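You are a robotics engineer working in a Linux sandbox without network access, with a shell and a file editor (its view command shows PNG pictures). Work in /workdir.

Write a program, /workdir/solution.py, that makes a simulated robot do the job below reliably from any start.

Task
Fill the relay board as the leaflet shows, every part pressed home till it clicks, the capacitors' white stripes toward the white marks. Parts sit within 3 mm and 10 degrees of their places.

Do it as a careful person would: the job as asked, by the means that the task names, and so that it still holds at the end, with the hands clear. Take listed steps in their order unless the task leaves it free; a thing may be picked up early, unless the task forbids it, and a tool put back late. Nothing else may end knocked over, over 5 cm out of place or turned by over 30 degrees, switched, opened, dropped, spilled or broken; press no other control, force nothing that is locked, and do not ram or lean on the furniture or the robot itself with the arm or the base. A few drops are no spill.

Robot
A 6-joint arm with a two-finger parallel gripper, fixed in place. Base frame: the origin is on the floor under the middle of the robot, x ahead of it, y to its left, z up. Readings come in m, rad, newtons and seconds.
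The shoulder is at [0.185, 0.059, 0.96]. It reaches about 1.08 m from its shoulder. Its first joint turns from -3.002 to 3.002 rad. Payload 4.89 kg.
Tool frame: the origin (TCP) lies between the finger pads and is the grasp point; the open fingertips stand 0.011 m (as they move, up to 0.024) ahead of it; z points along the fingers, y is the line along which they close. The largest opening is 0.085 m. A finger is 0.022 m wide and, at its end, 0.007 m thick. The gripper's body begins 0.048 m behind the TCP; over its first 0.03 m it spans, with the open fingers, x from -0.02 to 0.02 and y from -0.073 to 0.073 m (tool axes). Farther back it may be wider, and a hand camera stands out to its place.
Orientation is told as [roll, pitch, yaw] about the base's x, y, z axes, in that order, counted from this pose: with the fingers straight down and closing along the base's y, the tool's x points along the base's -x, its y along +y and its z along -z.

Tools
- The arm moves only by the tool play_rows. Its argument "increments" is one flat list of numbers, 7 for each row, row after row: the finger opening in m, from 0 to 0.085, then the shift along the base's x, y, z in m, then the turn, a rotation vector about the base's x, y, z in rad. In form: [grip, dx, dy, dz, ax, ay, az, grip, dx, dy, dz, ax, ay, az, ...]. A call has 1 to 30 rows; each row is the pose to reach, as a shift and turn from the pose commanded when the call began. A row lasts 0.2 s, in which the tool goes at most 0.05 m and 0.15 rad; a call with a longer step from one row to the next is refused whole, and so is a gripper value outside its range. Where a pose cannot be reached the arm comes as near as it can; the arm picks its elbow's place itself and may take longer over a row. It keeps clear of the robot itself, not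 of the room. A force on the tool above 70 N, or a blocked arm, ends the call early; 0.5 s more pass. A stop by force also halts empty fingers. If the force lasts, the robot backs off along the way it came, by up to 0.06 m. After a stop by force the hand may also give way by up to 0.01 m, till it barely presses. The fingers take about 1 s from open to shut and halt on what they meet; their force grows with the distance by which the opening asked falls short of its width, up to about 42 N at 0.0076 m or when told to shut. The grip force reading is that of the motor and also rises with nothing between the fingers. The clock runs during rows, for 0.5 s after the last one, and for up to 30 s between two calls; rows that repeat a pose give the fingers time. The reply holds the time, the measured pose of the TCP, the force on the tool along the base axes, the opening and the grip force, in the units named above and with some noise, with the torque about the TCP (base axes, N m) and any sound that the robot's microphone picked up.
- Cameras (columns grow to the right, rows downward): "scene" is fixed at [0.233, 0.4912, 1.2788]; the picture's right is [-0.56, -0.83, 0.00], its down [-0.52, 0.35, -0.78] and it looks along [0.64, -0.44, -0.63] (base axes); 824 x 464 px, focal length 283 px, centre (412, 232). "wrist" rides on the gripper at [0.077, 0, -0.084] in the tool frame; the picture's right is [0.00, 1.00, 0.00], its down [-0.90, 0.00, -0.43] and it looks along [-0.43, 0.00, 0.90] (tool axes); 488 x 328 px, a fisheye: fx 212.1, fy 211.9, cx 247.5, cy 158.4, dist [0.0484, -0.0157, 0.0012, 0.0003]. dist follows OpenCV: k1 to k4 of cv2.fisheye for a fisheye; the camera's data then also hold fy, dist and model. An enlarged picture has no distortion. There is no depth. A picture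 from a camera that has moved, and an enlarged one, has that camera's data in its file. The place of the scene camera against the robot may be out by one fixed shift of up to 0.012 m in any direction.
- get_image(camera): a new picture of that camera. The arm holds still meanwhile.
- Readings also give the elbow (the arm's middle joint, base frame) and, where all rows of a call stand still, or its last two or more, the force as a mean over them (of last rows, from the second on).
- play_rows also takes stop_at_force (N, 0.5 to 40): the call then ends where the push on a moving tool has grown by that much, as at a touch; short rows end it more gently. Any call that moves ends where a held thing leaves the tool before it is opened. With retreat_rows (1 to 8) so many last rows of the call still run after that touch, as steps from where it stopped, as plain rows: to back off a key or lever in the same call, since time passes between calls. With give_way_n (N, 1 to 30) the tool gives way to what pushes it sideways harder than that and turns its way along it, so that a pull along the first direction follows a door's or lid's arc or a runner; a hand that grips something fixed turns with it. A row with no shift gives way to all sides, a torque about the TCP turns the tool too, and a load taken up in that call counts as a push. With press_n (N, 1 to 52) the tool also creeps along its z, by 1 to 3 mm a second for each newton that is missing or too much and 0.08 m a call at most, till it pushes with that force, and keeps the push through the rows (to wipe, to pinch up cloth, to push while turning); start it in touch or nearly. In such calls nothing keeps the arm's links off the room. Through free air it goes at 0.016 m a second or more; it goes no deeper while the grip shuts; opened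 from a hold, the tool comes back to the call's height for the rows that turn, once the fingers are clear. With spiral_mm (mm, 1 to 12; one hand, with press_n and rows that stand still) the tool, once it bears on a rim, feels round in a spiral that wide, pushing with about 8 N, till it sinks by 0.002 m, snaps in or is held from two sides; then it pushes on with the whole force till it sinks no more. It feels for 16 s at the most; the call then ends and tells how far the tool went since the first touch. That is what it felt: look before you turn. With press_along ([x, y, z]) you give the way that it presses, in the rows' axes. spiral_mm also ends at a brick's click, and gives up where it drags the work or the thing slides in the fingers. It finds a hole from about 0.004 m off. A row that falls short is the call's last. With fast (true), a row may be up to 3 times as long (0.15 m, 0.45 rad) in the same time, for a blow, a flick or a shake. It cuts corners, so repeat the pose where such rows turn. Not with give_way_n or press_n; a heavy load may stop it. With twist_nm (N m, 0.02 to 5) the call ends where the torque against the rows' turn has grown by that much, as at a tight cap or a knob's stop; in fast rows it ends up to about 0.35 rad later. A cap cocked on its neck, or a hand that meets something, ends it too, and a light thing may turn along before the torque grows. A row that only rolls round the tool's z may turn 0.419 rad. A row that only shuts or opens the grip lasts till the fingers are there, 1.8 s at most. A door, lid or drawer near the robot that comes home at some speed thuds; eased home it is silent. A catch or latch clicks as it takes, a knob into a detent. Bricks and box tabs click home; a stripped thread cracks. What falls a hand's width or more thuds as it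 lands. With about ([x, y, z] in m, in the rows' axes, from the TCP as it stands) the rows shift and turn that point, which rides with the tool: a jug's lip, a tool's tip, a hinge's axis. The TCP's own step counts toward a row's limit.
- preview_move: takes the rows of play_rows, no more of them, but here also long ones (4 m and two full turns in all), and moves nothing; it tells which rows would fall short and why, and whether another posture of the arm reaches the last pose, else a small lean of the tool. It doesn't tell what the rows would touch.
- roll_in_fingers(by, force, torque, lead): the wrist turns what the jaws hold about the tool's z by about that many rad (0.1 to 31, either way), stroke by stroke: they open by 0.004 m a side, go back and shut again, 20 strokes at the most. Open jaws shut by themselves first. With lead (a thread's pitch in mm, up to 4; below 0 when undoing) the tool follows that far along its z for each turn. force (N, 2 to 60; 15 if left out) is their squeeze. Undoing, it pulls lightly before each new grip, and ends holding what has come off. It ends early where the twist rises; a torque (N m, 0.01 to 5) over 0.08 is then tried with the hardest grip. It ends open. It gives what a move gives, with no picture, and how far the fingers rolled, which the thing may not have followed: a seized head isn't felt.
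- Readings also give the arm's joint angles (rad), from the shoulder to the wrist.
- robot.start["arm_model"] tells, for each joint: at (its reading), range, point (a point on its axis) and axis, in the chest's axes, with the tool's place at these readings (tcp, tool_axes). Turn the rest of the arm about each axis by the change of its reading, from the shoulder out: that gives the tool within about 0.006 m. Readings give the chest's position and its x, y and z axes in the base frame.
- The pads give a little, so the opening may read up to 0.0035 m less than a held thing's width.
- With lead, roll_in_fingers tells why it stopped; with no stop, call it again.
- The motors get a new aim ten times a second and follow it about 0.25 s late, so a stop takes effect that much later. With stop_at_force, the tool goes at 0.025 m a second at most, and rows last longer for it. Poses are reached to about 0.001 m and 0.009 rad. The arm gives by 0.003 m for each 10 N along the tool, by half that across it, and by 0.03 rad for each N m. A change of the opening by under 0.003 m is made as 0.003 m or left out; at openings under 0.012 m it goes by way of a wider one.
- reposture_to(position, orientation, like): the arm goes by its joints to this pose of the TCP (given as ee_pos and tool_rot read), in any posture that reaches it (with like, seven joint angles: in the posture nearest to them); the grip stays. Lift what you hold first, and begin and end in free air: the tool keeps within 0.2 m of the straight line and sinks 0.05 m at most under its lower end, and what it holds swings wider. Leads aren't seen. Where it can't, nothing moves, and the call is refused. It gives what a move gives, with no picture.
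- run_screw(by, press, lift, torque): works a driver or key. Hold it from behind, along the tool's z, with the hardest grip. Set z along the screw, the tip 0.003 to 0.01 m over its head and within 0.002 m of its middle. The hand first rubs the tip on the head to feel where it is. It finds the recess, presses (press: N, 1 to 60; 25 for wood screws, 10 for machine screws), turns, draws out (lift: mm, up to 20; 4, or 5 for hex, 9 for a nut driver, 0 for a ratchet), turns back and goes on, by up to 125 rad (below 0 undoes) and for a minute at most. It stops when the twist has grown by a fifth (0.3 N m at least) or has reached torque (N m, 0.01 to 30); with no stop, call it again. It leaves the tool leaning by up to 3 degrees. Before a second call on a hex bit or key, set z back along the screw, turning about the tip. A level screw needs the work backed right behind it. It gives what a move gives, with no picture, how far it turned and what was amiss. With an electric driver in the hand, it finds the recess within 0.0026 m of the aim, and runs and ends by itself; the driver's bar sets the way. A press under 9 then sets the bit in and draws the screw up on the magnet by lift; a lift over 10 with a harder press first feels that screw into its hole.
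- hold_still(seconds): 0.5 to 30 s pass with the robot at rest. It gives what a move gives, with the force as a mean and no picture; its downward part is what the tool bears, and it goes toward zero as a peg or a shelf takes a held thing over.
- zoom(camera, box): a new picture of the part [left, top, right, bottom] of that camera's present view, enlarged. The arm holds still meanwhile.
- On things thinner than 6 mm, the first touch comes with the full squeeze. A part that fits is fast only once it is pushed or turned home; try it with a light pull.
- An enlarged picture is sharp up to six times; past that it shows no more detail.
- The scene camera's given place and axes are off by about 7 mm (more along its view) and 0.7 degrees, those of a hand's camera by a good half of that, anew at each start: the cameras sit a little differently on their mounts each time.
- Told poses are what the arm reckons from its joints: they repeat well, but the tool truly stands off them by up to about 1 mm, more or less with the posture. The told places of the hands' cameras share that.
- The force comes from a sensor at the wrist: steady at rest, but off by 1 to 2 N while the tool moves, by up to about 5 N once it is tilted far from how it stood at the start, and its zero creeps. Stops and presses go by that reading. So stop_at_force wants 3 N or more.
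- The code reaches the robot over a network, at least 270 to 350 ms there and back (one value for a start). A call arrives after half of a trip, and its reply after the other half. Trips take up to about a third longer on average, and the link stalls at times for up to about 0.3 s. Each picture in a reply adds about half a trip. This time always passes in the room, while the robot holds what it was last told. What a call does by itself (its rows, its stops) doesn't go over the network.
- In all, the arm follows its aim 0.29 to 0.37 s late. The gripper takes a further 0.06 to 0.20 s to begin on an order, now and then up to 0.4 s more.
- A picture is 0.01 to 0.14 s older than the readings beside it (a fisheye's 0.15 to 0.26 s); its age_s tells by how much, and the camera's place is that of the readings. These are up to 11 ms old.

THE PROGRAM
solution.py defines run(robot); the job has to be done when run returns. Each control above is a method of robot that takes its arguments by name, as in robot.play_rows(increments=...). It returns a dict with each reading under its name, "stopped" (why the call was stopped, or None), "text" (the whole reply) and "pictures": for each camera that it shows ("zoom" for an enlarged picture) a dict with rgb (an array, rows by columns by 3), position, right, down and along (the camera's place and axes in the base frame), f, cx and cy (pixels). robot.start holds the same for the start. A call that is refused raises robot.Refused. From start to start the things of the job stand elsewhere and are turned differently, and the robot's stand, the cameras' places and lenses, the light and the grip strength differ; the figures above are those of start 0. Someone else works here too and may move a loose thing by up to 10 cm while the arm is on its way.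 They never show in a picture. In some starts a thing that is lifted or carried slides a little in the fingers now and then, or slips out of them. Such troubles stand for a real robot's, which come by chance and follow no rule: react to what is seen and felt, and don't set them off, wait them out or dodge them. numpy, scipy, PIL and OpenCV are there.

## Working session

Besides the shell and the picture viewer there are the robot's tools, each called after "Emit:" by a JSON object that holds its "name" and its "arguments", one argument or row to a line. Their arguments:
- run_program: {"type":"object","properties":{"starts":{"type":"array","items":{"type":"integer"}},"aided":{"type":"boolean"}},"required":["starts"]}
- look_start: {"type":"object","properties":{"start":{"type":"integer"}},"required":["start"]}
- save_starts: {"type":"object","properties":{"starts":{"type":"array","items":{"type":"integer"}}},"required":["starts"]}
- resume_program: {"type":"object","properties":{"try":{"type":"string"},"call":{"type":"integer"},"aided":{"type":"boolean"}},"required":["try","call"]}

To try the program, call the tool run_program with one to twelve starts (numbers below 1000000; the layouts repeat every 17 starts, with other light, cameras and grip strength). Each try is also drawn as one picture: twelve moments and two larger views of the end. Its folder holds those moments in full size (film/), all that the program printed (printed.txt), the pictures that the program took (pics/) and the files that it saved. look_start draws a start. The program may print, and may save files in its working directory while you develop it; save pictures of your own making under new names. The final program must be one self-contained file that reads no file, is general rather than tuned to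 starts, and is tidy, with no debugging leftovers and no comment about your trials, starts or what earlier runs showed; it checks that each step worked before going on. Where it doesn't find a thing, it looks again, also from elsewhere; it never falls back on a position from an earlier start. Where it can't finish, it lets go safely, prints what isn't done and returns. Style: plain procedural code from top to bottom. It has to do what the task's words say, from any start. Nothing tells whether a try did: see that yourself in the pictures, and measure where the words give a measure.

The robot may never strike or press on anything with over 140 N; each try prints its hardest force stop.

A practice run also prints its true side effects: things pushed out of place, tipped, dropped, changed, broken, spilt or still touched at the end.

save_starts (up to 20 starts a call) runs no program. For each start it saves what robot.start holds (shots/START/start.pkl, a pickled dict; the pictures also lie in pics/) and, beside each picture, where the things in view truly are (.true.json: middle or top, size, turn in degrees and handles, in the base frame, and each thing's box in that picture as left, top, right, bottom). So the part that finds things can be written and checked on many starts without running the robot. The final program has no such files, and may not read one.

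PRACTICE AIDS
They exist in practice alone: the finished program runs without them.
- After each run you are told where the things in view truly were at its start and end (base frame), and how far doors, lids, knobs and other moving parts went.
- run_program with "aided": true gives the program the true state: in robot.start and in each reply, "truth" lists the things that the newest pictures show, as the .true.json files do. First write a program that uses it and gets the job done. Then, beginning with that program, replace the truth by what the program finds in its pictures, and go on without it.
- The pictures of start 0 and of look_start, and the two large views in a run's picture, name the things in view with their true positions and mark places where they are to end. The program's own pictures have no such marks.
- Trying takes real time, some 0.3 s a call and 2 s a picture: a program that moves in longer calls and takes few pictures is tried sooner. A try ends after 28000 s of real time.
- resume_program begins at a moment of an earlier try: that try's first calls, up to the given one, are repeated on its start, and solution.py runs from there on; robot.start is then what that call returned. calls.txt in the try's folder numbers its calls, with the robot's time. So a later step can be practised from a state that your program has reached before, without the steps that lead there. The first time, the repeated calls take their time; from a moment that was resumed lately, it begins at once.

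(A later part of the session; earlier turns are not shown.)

```bash
cd /workdir && ls && cat dev/build.sh && wc -l src/*.py
```

```text
dev
old
pics
runs
shots
solution.py
src
start0
v
#!/bin/bash
# build.sh dbg | final
cd /workdir
if [ "$1" = final ]; then cat src/*.py | grep -v '#DBG' > solution.py; else cat src/*.py dev/dbg.py $2 > solution.py; fi
python3 -m py_compile solution.py && rm -rf __pycache__ && wc -l solution.py
   85 src/a_head.py
  133 src/b_shape.py
  115 src/c_model.py
   25 src/c_rig.py
   97 src/d_edge.py
  108 src/e_colour.py
  307 src/f_find.py
  130 src/g_arm.py
  115 src/h_room.py
  243 src/i_look.py
  269 src/j_plan.py
  232 src/k_handle.py
  119 src/l_main.py
 1978 total
```

View /workdir/v/a.png

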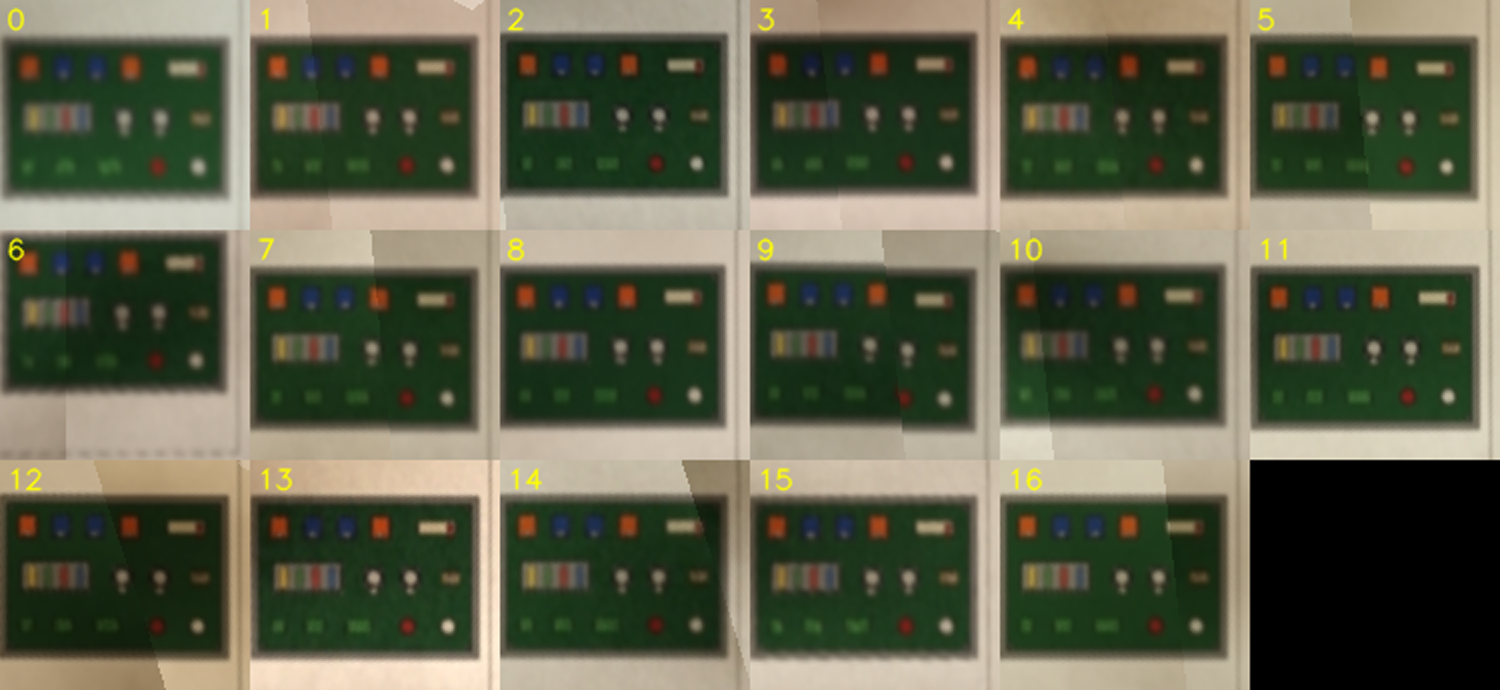

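```bash
cd /workdir && dev/build.sh final && sed -n 1,470p solution.py
```

```text
1948 solution.py
"""Fill the relay board: find each part, stand it up, set it in its socket and press it home.

Lengths are in millimetres, angles in radians, and poses are 4 x 4 matrices.
"""
from contextlib import suppress
from types import SimpleNamespace as Record

import cv2
import numpy as np
from scipy.spatial.transform import Rotation

cv2.setNumThreads(1)


# ---------------------------------------------------------------- geometry

X, Y, Z = np.eye(3)
DEG = np.pi / 180


def dot(a, b):
    return np.einsum("...i,...i", a, b)


def unit(v):
    return v / np.sqrt(dot(v, v) + 1e-18)[..., None]


def turn(vector):
    return Rotation.from_rotvec(vector).as_matrix()


def turn_between(a, b):
    """Rotation vector that takes the orientation of pose a to that of pose b."""
    return Rotation.from_matrix(b[:3, :3] @ a[:3, :3].T).as_rotvec()


def pose(position=(0, 0, 0), axes=None):
    result = np.eye(4)
    result[:3, 3] = position
    if axes is not None:
        result[:3, :3] = axes
    return result


def inverse(a):
    return np.linalg.inv(a)


def apply(a, points):
    return np.asarray(points) @ a[:3, :3].T + a[:3, 3]


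def shifted(a, vector):
    return pose(vector) @ a


def nudged(a, twist):
    """Pose a after a small shift and turn that are given in its own axes."""
    return a @ pose(twist[:3], turn(twist[3:]))


def twist_between(a, b):
    change = inverse(a) @ b
    return np.r_[change[:3, 3], Rotation.from_matrix(change[:3, :3]).as_rotvec()]


def distance(a, b):
    return np.linalg.norm(a[:3, 3] - b[:3, 3])


def angle(a, b):
    return np.linalg.norm(turn_between(a, b))


def corners(low, high):
    return np.array(np.meshgrid(*zip(low, high))).reshape(3, -1).T


def span(start, end, step):
    """Middles of equal pieces, each about one step long."""
    count = max(1, round(abs(end - start) / step))
    return start + (np.arange(count) + 0.5) * (end - start) / count


# ---------------------------------------------------------------- shapes

def block(colour, x, y, z, width, depth, height, rounding=0.0):
    """A box centred on x, y that rises from z. One without thickness is a printed mark."""
    low = np.array([x - width / 2, y - depth / 2, z], float)
    return Record(colour=colour, low=low, high=low + [width, depth, height], rounding=rounding, barrel=False)


def barrel(colour, x, y, z, diameter, height, rounding=0.0):
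    solid = block(colour, x, y, z, diameter, diameter, height, rounding)
    solid.barrel = True
    return solid


def block_edges(solid, step):
    """Rows of point, tangent, the two face normals, rounding and side for the edges of a box."""
    rows, axes = [], np.eye(3)
    low, high = solid.low + solid.rounding, solid.high - solid.rounding
    flat = high - low < 1e-6
    for i in np.flatnonzero(high - low > 1.9):
        j, k = (i + 1) % 3, (i + 2) % 3
        for sj in (-1, 1):
            for sk in (-1, 1):
                first, second = sj * axes[j], sk * axes[k]
                if flat[j] or flat[k]:
                    first = second = first if flat[j] else second
                    if first @ (low + high + Z) < 0:
                        continue
                for along in span(low[i] + 0.3, high[i] - 0.3, step):
                    point = np.zeros(3)
                    point[[i, j, k]] = along, (high if sj > 0 else low)[j], (high if sk > 0 else low)[k]
                    rows.append([*point, *axes[i], *first, *second, solid.rounding, 0])
    return rows


def barrel_edges(solid, step):
    """The same for the rims and the two side outlines of a cylinder."""
    rows, middle, radius = [], (solid.low + solid.high) / 2, (solid.high[0] - solid.low[0]) / 2
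    flat = solid.high[2] == solid.low[2]
    for z, face, rounding in ((solid.low[2], -Z, 0), (solid.high[2] - solid.rounding, Z, solid.rounding))[int(flat):]:
        for a in span(0, 2 * np.pi, step / radius):
            out = np.array([np.cos(a), np.sin(a), 0])
            point = np.r_[middle[:2], z] + out * (radius - rounding)
            rows.append([*point, *np.cross(Z, out), *(face if flat else out), *face, rounding, 0])
    if not flat:
        for z in span(solid.low[2] + 1, solid.high[2] - 1 - solid.rounding, step):
            rows += [[*middle[:2], z, *Z, *Z, *Z, radius, side] for side in (-1, 1)]
    return rows


def shape(solids, step=1.5, paint=()):
    """Solids in one frame, with points along their edges. Paint colours the surfaces within it."""
    rows = [np.reshape((barrel_edges if s.barrel else block_edges)(s, step), (-1, 14)) for s in solids]
    owner = np.concatenate([np.full(len(r), i) for i, r in enumerate(rows)])
    low, high = np.array([s.low for s in solids]), np.array([s.high for s in solids])
    size = high.max(0) - low.min(0)
    return Record(solids=solids, paint=[*solids, *paint], edges=np.vstack(rows), owner=owner, lows=low, highs=high,
                  low=low.min(0), high=high.max(0), middle=low.min(0) + size / 2, radius=np.linalg.norm(size) / 2,
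                  body=np.array([s.colour == solids[0].colour for s in solids])[owner],
                  barrels=np.array([s.barrel for s in solids]))


def surface(solids, step):
    """Points spread over the surfaces of solids."""
    points = []
    for solid in solids:
        counts = np.ceil((solid.high - solid.low) / step).astype(int) + 1
        cube = np.stack(np.meshgrid(*(np.linspace(-1, 1, n) for n in counts)), -1).reshape(-1, 3)
        cube = cube[abs(cube).max(1) == 1]
        if solid.barrel:
            cube[:, :2] = unit(cube[:, :2]) * abs(cube[:, :2]).max(1, keepdims=True)
        points.append((solid.low + solid.high + cube * (solid.high - solid.low)) / 2)
    return np.vstack(points)


def cast(form, origins, rays, inset=0.0):
    """For each solid and ray, how far the ray runs before it enters; infinite where it misses."""
    origins, rays = (np.ascontiguousarray(a.T, np.float32) for a in np.broadcast_arrays(origins, rays + 1e-9))
    lows, highs = (a.astype(np.float32)[..., None] for a in (form.lows + inset, form.highs - inset))
    a, b = (lows - origins) / rays, (highs - origins) / rays
    enter, leave = np.minimum(a, b).max(1), np.maximum(a, b).min(1)
    for i in np.flatnonzero(form.barrels):
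        offset, flat = origins[:2] - (lows[i, :2] + highs[i, :2]) / 2, rays[:2]
        square = (flat ** 2).sum(0)
        middle = -(offset * flat).sum(0) / square
        room = ((highs[i, 0] - lows[i, 0]) / 2) ** 2 - ((offset + middle * flat) ** 2).sum(0)
        half = np.sqrt(np.maximum(room, 0) / square)
        enter[i] = np.maximum(enter[i], middle - half)
        leave[i] = np.where(room > 0, np.minimum(leave[i], middle + half), -1)
    return np.where((leave >= enter - 1e-6) & (leave > 0) & (highs >= lows).all(1), enter, np.inf)


def in_the_way(things, point, radius, views):
    """Those solids of the things that may hide some of the space round a point from the views."""
    result = []
    for form, at in things:
        start, *eyes = apply(inverse(at), [point, *(view.camera[:3, 3] for view in views)])
        near = (cast(form, start, np.array(eyes) - start, -radius) < 1).any(1)
        if near.any():
            result.append((Record(lows=form.lows[near], highs=form.highs[near], barrels=form.barrels[near]), at))
    return result


def hidden(points, eye, things):
    """Which of the points lie behind one of the things, each a shape with its pose."""
    result = np.zeros(len(points), bool)
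    for form, at in things:
        result |= cast(form, (points - at[:3, 3]) @ at[:3, :3], (eye - points) @ at[:3, :3], 0.3).min(0) < 1
    return result


def seen_edges(form, eye):
    """Edge points of a shape that face an eye in its own frame.

    Gives their numbers, places, tangents and outward directions, and which are outlines.
    """
    point, tangent, first, second = (form.edges[:, i:i + 3] for i in (0, 3, 6, 9))
    radius, side = form.edges[:, 12], form.edges[:, 13]
    sight = unit(eye - point)
    facing_first, facing_second = dot(first, sight) > 0.03, dot(second, sight) > 0.03
    across = unit(np.cross(tangent, sight))
    across *= np.where(side != 0, side, np.sign(dot(across, first + second)))[:, None]
    outline = (facing_first != facing_second) | (side != 0)
    outward = np.where(outline[:, None], across, unit(first + second))
    point = point + radius[:, None] * outward
    index = np.flatnonzero(facing_first | facing_second | (side != 0))
    start = point[index] + 0.05 * outward[index]
    blocked = cast(form, start, eye - start, 0.1) < 1
    blocked[form.owner[index], np.arange(len(index))] = False
    index = index[~blocked.any(0)]
    return index, point[index], tangent[index], outward[index], outline[index]


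# ---------------------------------------------------------------- the things of the job
# A part's frame lies in the middle of its body's underside, with the axes that it has when seated.
# The board's frame lies on the table under its middle: x to the right, y to the back.

def relay(colour):
    pins = [block("metal", side * x, y, -8, 4.9, 1.6, 8) for side in (-1, 1) for x, y in ((6.8, 8), (4.25, -8))]
    return [block(colour, 0, 0, 4, 21.3, 27.7, 30.8, 1), block("black", 0, 0, 0, 22, 27.9, 5.1, 0.5), *pins,
            block("white", 0, -9.2, 34.8, 10, 3.6, 0)]


def fuse(colour):
    return [block(colour, 0, 0, 0, 9, 29, 20.9, 0.9), *(block("metal", 0, y, -12, 1.4, 8.2, 12) for y in (-8, 8))]


def timer(colour):
    return [block(colour, 0, 0, 0, 50, 15.9, 37.9, 1.2), block("metal", -8.7, 0, -8, 23.3, 1.6, 8),
            block("metal", 14.4, 0, -8, 11.3, 1.6, 8), block("red", 18.4, 0, 37.9, 8.3, 11.2, 0)]


def capacitor(colour):
    return [barrel(colour, 0, 0, 0, 25.1, 40.1, 1.9), barrel("metal", 0, 0, 40.1, 19.1, 0),
            block("white", 0, -11.1, 1.3, 10.1, 1, 36.8), block("white", 0, -10.5, 40.2, 9.4, 3.1, 0),
            *(block("metal", x, 0, -6, 2.1, 2.1, 6) for x in (-5, 5))]


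def plug(colour, ways):
    width = 7.62 * ways + 1.8
    holes = [block("black", 7.62 * (i - ways / 2 + 0.5), y, 4.9, 4.4, 0, 6) for i in range(ways) for y in (-7.6, 7.6)]
    return [block(colour, 0, 0, 0, width, 15.2, 18.9, 0.9), block("metal", 0, 0, -7.5, width - 3.7, 7, 7.5), *holes]


def heat_sink(colour):
    fins = [block(colour, x, 0, 0, 2, 25, 30) for x in (-9.9, -3.3, 3.3, 9.9)]
    return [*fins, block(colour, 0, 0, 0, 19.8, 10.6, 30), *(block("black", 0, 0, z, 15.7, 5.7, 0) for z in (0, 30))]


def knob(colour):
    return [barrel(colour, 0, 0, 0, 20.5, 17.5, 0.4)]


def cover(colour):
    return [block(colour, 0, 0, 0, 95.1, 40.9, 37.3, 1.5)]


def board():
    top = 16.6
    solids = [block("board", 0, 0, top - 1.6, 289.1, 199.2, 1.6), block("metal", 0, 0, 0, 308.9, 219, 4.9),
              block("black", -78, 0, top, 96, 42.1, 2.2), block("grey", -78, 0, top + 2.2, 88.3, 34.4, 10.5),
              block("grey", 98, 68, top, 54.4, 14.5, 8.8), block("black", 89.3, 68, top + 8.8, 24.6, 2.3, 0),
              block("black", 112.4, 68, top + 8.8, 12.8, 2.3, 0),
              block("black", 117, 0, top, 23.7, 13.6, 3.5), block("black", 117, 0, top + 3.5, 14.85, 4.85, 18.6)]
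    for x in (-117, -71, -25, 21):
        solids.append(block("grey", x, 68, top, 27.5, 32.35, 8.8))
        solids += [block("black", x + side * dx, 68 + dy, top + 8.8, 6.5, 2.2, 0)
                   for side in (-1, 1) for dx, dy in ((6.8, 8), (4.25, -8))]
    solids += [block("black", x, y, top + 12.7, 2.2, 9.7, 0) for x in FUSE_PLACES for y in (-8, 8)]
    for x in (12, 62):
        solids.append(block("grey", x, 0, top, 27.4, 27.4, 7.3))
        solids += [block("black", x + dx, 0, top + 7.3, 3.7, 3.7, 0) for dx in (-5, 5)]
    for x, width in ((-118, 20.35), (-68, 28), (-8, 35.65)):
        solids += [block("green", x, -66, top, width, 14.2, 8.8), block("black", x, -66, top + 8.8, width - 5, 9.3, 0)]
    for x in (58, 113):
        solids += [barrel("metal", x, -66, top, 21.6, 8.6), barrel("metal", x, -66, top + 8.6, 5.8, 15)]
    return solids


def foam(pockets):
    return [block("pink", 0, 0, 0, 196.3, 124.3, 18), *(block("black", x, y, 18, w, d, 0) for x, y, w, d in pockets)]


def new_part(name, step, solids, socket, pockets=(), rests=(X,), turns=1, depth=None, paint=()):
    """A part with its step in the leaflet, its socket (x, y, seat height) and its pockets (foam, x, y).

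    rests are axes of the part that may point up where it lies, turns tells how many ways round it fits,
    and depth how far it goes in. Without pins, its two ends look alike.
    """
    form, body = shape(solids, 1.2, paint), shape([s for s in solids if s.colour != "metal"], 99)
    ways = np.array([pose(body.middle, turn(Z * 2 * np.pi * i / turns) @ turn(X * np.pi * end)) @ pose(-body.middle)
                     for i in range(turns) for end in range(1 if pockets else 2)])
    return Record(name=name, step=step, colour=solids[0].colour, form=form, coarse=shape(solids, 3, paint),
                  low=body.low, high=body.high, middle=body.middle, barrel=solids[0].barrel, skin=surface(solids, 4),
                  socket=pose(socket), pockets=pockets, rests=list(rests), ways=ways, depth=depth or -form.low[2],
                  at=None, last_seen=None, home=False, guesses=[], tried=[], trouble="it wasn't tried")


def leaflet_parts():
    """The parts in the order of the leaflet's steps."""
    rolls = [turn(Z * a * DEG) @ -Y for a in (0, 120, 240)]
    stripe = [block("white", 0, -12.4, 1.3, 10.1, 2, 36.8)]
    parts = [new_part(f"{colour} relay", 2, relay(colour), (x, 68, 25.4), [(0, p, 36) for p in POCKET_PLACES])
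             for colour, x in zip(("orange", "blue", "blue", "orange"), (-117, -71, -25, 21))]
    parts += [new_part(f"{colour} fuse", 3, fuse(colour), (x, 0, 29.3), [(0, p, -36) for p in POCKET_PLACES], turns=2)
              for colour, x in zip(("yellow", "green", "red", "blue"), FUSE_PLACES)]
    parts.append(new_part("fuse cover", 4, cover("clear"), (-78, 0, 18.8), (), (Z,), 2, 31.4))
    parts.append(new_part("heat sink", 5, heat_sink("gold"), (117, 0, 20.1), (), (X, Y), 2, 18.6))
    parts += [new_part("capacitor", 5, capacitor("purple"), (x, 0, 23.9), [(1, -72.9, 36), (1, 72.9, 36)], rolls,
                       paint=stripe) for x in (12, 62)]
    parts.append(new_part("timer", 5, timer("cream"), (98, 68, 25.4), [(1, 0, 36)], (Y,)))
    parts += [new_part(f"{colour} knob", 6, knob(colour), (x, -66, 26), (), (Z,), 18, 14)
              for colour, x in (("red", 58), ("white", 113))]
    parts += [new_part(f"{ways}-way plug", 6, plug("green", ways), (x, -66, 25.4), [(1, p, -36)], (Y,), 2)
              for ways, x, p in ((2, -118, 72.9), (3, -68, -72.9), (4, -8, 0))]
    return parts


FUSE_PLACES, POCKET_PLACES = (-110.7, -88.9, -67.1, -45.3), (-72.9, -24.3, 24.3, 72.9)
BOARD, BOARD_SIZE = shape(board(), 3), (289.1, 199.2, 16.6)
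WALL = shape([block("wall", 0, 495, 0, 1800, 200, 900)], 999)
CARTON = shape([block("paper", 480, 335, 0, 185, 120, 85)], 999)
LEAFLET = shape([block("paper", 0, 0, 0, 421, 1, 302)], 6)
FOAMS = (shape(foam([(x, *rest) for x in POCKET_PLACES for rest in ((36, 19.3, 18.55), (-36, 2.4, 25))]), 2),
         shape(foam([(-72.9, 36, 12.9, 2.9), (0, 36, 40.9, 2.55), (72.9, 36, 12.9, 2.9),
                     (-72.9, -36, 21.6, 7.75), (0, -36, 29.3, 7.75), (72.9, -36, 14.1, 7.75)]), 2))


# ---------------------------------------------------------------- the hand, in the tool's frame

FINGER = shape([block("black", 0, thickness / 2, -start, width, thickness, start - end)
                for width, thickness, start, end in ((22, 7.5, 38, 0), (22, 13, 38, 13), (28, 33, 60, 33))], 99)
HAND = [block("black", 0, 0, -100, 40, 142, 52), barrel("black", 0, 0, -160, 78, 72),
        block("black", -40, 0, -115, 28, 34, 38), block("black", 83, 0, -113, 37, 30, 36),
        block("black", 55, 0, -135, 50, 20, 35), barrel("black", 0, 0, -295, 84, 135)]
FINGER_POINTS = corners(FINGER.lows[0], FINGER.highs[0]), surface(FINGER.solids, 4)
HAND_POINTS = np.vstack([corners(s.low, s.high) for s in HAND if not s.barrel]), surface(HAND, 12)


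def fingertip(opening):
    """How far the fingertips stand ahead of the TCP."""
    return np.sqrt(57.5 ** 2 - (opening / 2 - 5.7) ** 2) - 33


def finger_poses(tools, opening):
    """Poses of the two fingers, each with its origin at the inner edge of its tip."""
    offset = np.stack(np.broadcast_arrays(0, opening / 2, fingertip(opening), 1), -1)[..., None]
    fingers = [tools * [1, 1, 1, 1], tools * [-1, -1, 1, 1]]
    for finger in fingers:
        finger[..., 3:] = finger @ offset
    return fingers


# ---------------------------------------------------------------- fitting shapes to pictures

def project(view, points):
    """Pixel places (column, row) and depths of points in the base frame."""
    local = (points - view.camera[:3, 3]) @ view.camera[:3, :3]
    depth = np.maximum(local[..., 2], 1.0)
    return view.f * local[..., :2] / depth[..., None] + view.centre, depth


def inside(view, pixels, margin=2):
    return ((pixels > margin) & (pixels < np.array(view.rgb.shape[1::-1]) - 1 - margin)).all(-1)


def sample(image, pixels):
    flat = pixels.reshape(len(pixels), -1, 2).astype(np.float32)
    values = cv2.remap(image, flat, None, cv2.INTER_LINEAR, borderMode=cv2.BORDER_REPLICATE)
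    return values.reshape(pixels.shape[:-1] + image.shape[2:])


def edge_strength(view, pixels, along, across, offsets):
    """Contrast across lines through the pixels, at the given offsets, whatever the brightness."""
    line = (pixels + offsets[:, None, None] * across).astype(np.float32)
    step = (2.5 * along).astype(np.float32)
    profile = sum(sample(view.smooth, line + k * step) for k in (-1, 0, 1))
    level = profile.mean(0)
    slope = np.gradient(profile, axis=0) / (level + level.mean(1, keepdims=True) + 60)
    grey = (slope[..., 0] + slope[..., 1] + slope[..., 2]) ** 2 / 9
    power = 3 * (slope[..., 0] ** 2 + slope[..., 1] ** 2 + slope[..., 2] ** 2) - 8 * grey
    return np.sqrt(np.maximum(power, 0)).T * 2 / (offsets[1] - offsets[0])


def match_edges(form, at, view, reach, others=(), tinted=False):
    """Pair the visible edge points of a shape with picture edges no more than reach away.

    If tinted, the outline of the shape's body prefers edges where the body's colour ends.
    """
    eye = view.camera[:3, 3]
    index, local, tangent, outward, outline = seen_edges(form, apply(inverse(at), eye))
    world = apply(at, local)
    pixels, depth = project(view, world)
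    keep = inside(view, pixels, 5) & ~hidden(world, eye, [*view.hand, *others])
    if keep.sum() < 3:
        return None
    index, local, tangent, outward, outline, world, pixels, depth = (
        a[keep] for a in (index, local, tangent, outward, outline, world, pixels, depth))
    along = unit(project(view, world + 0.1 * tangent @ at[:3, :3].T)[0] - pixels)
    across = along[:, ::-1] * [-1, 1]
    scale = depth / view.f
    limit = max(reach / np.median(scale), 1.6)
    offsets = np.linspace(-1, 1, 2 * int(min(limit, 11) + 2) + 1) * (limit + 1.5)
    strength = edge_strength(view, pixels, along, across, offsets)
    left, middle, right = strength[:, :-2], strength[:, 1:-1], strength[:, 2:]
    merit = np.sqrt(middle) * np.exp(-0.7 * (offsets[1:-1] / limit) ** 2) * ((middle >= left) & (middle >= right))
    if tinted:
        out = np.sign(dot(project(view, world + outward @ at[:3, :3].T)[0] - pixels, across))[:, None]
        line = pixels[:, None] + offsets[None, 1:-1, None] * across[:, None]
        within, without = (sample(colour_map(view, form.solids[0].colour), line + (side * out * across)[:, None])
                           for side in (-2.5, 2.5))
        body = outline & form.body[index]
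        merit[body] *= 0.3 + np.clip(within - without, 0, 1)[body]
    best = np.arange(len(index)), merit.argmax(1)
    left, middle, right = left[best], middle[best], right[best]
    fraction = np.clip(0.5 * (right - left) / np.maximum(2 * middle - left - right, 1e-6), -0.5, 0.5)
    error = (offsets[1:-1][best[1]] + fraction * (offsets[1] - offsets[0])) * scale
    clarity = np.where(merit[best] > 0, middle ** 2 / (middle ** 2 + 0.035 ** 2), 0)
    slant = dot(pixels - view.centre, across) / view.f
    normal = np.c_[across, -slant] @ view.camera[:3, :3].T
    soft = ~outline & (form.edges[index, 12] > 0)
    return Record(index=index, local=local, world=world, pixels=pixels, normal=normal, error=error, scale=scale,
                  clarity=clarity, weight=clarity * np.where(soft, 0.2, 1.0), soft=soft)


def solve(rows, errors, weights, tolerance, stiffness, pull):
    """Robust least squares, with a spring of the given stiffness that pulls toward a prior."""
    step = np.zeros(rows.shape[1])
    for widen in (2.0, 1.3, 1.0, 1.0):
        w = weights / (1 + ((errors - rows @ step) / (tolerance * widen)) ** 2) ** 2
        step = np.linalg.solve((rows.T * w) @ rows + stiffness, (rows.T * w) @ errors + stiffness @ pull)
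    return step


def refine(form, at, views, reaches, give, others=(), prior=None):
    """Slide a shape onto the picture edges. give is the 6 x 6 stiffness that holds it to the prior."""
    prior = at if prior is None else prior
    for reach in reaches:
        matches = [m for m in (match_edges(form, at, v, reach, others, reach > 2) for v in views) if m]
        if not matches:
            break
        normal = np.vstack([m.normal for m in matches]) @ at[:3, :3]
        local = np.vstack([m.local for m in matches])
        error, weight, scale = (np.concatenate([getattr(m, k) for m in matches]) for k in ("error", "weight", "scale"))
        rows = np.c_[normal, np.cross(local, normal)]
        at = nudged(at, solve(rows, error, weight, np.maximum(0.5 * reach, 0.8 * scale), give,
                              twist_between(at, prior)))
    return at


# ---------------------------------------------------------------- colours

TABLE_TINT = np.array([1.22, 1.0, 0.76], np.float32)
TINTS = {  # hue and its spread in degrees, least and greatest saturation
    "blue": (111, 16, 0.10, 1), "purple": (75, 17, 0.10, 1), "board": (195, 9, 0.12, 1), "green": (212, 17, 0.13, 1),
    "yellow": (283, 10, 0.34, 1), "gold": (290, 10, 0.38, 1), "orange": (308, 11, 0.42, 1), "red": (328, 11, 0.36, 1),
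    "pink": (332, 14, 0.09, 0.36), "table": (301, 12, 0.17, 0.42), "cream": (285, 50, -1, 0.17),
    "white": (0, 360, -1, 0.15), "paper": (0, 360, -1, 0.16), "clear": (295, 40, -1, 0.22)}
WARM = ["yellow", "gold", "orange"]
PALE = ["metal", "grey", "black", "board", "pink", "cream", "white", "clear"]
LIKE = {"green": ["board"], "red": ["pink"], "yellow": ["gold"], "gold": ["yellow"],
        "cream": PALE, "white": PALE, "paper": PALE, "clear": PALE + list(TINTS)}
cameras = Record(white={"wrist": np.ones(3, np.float32), "scene": np.ones(3, np.float32)}, mount=None)
```

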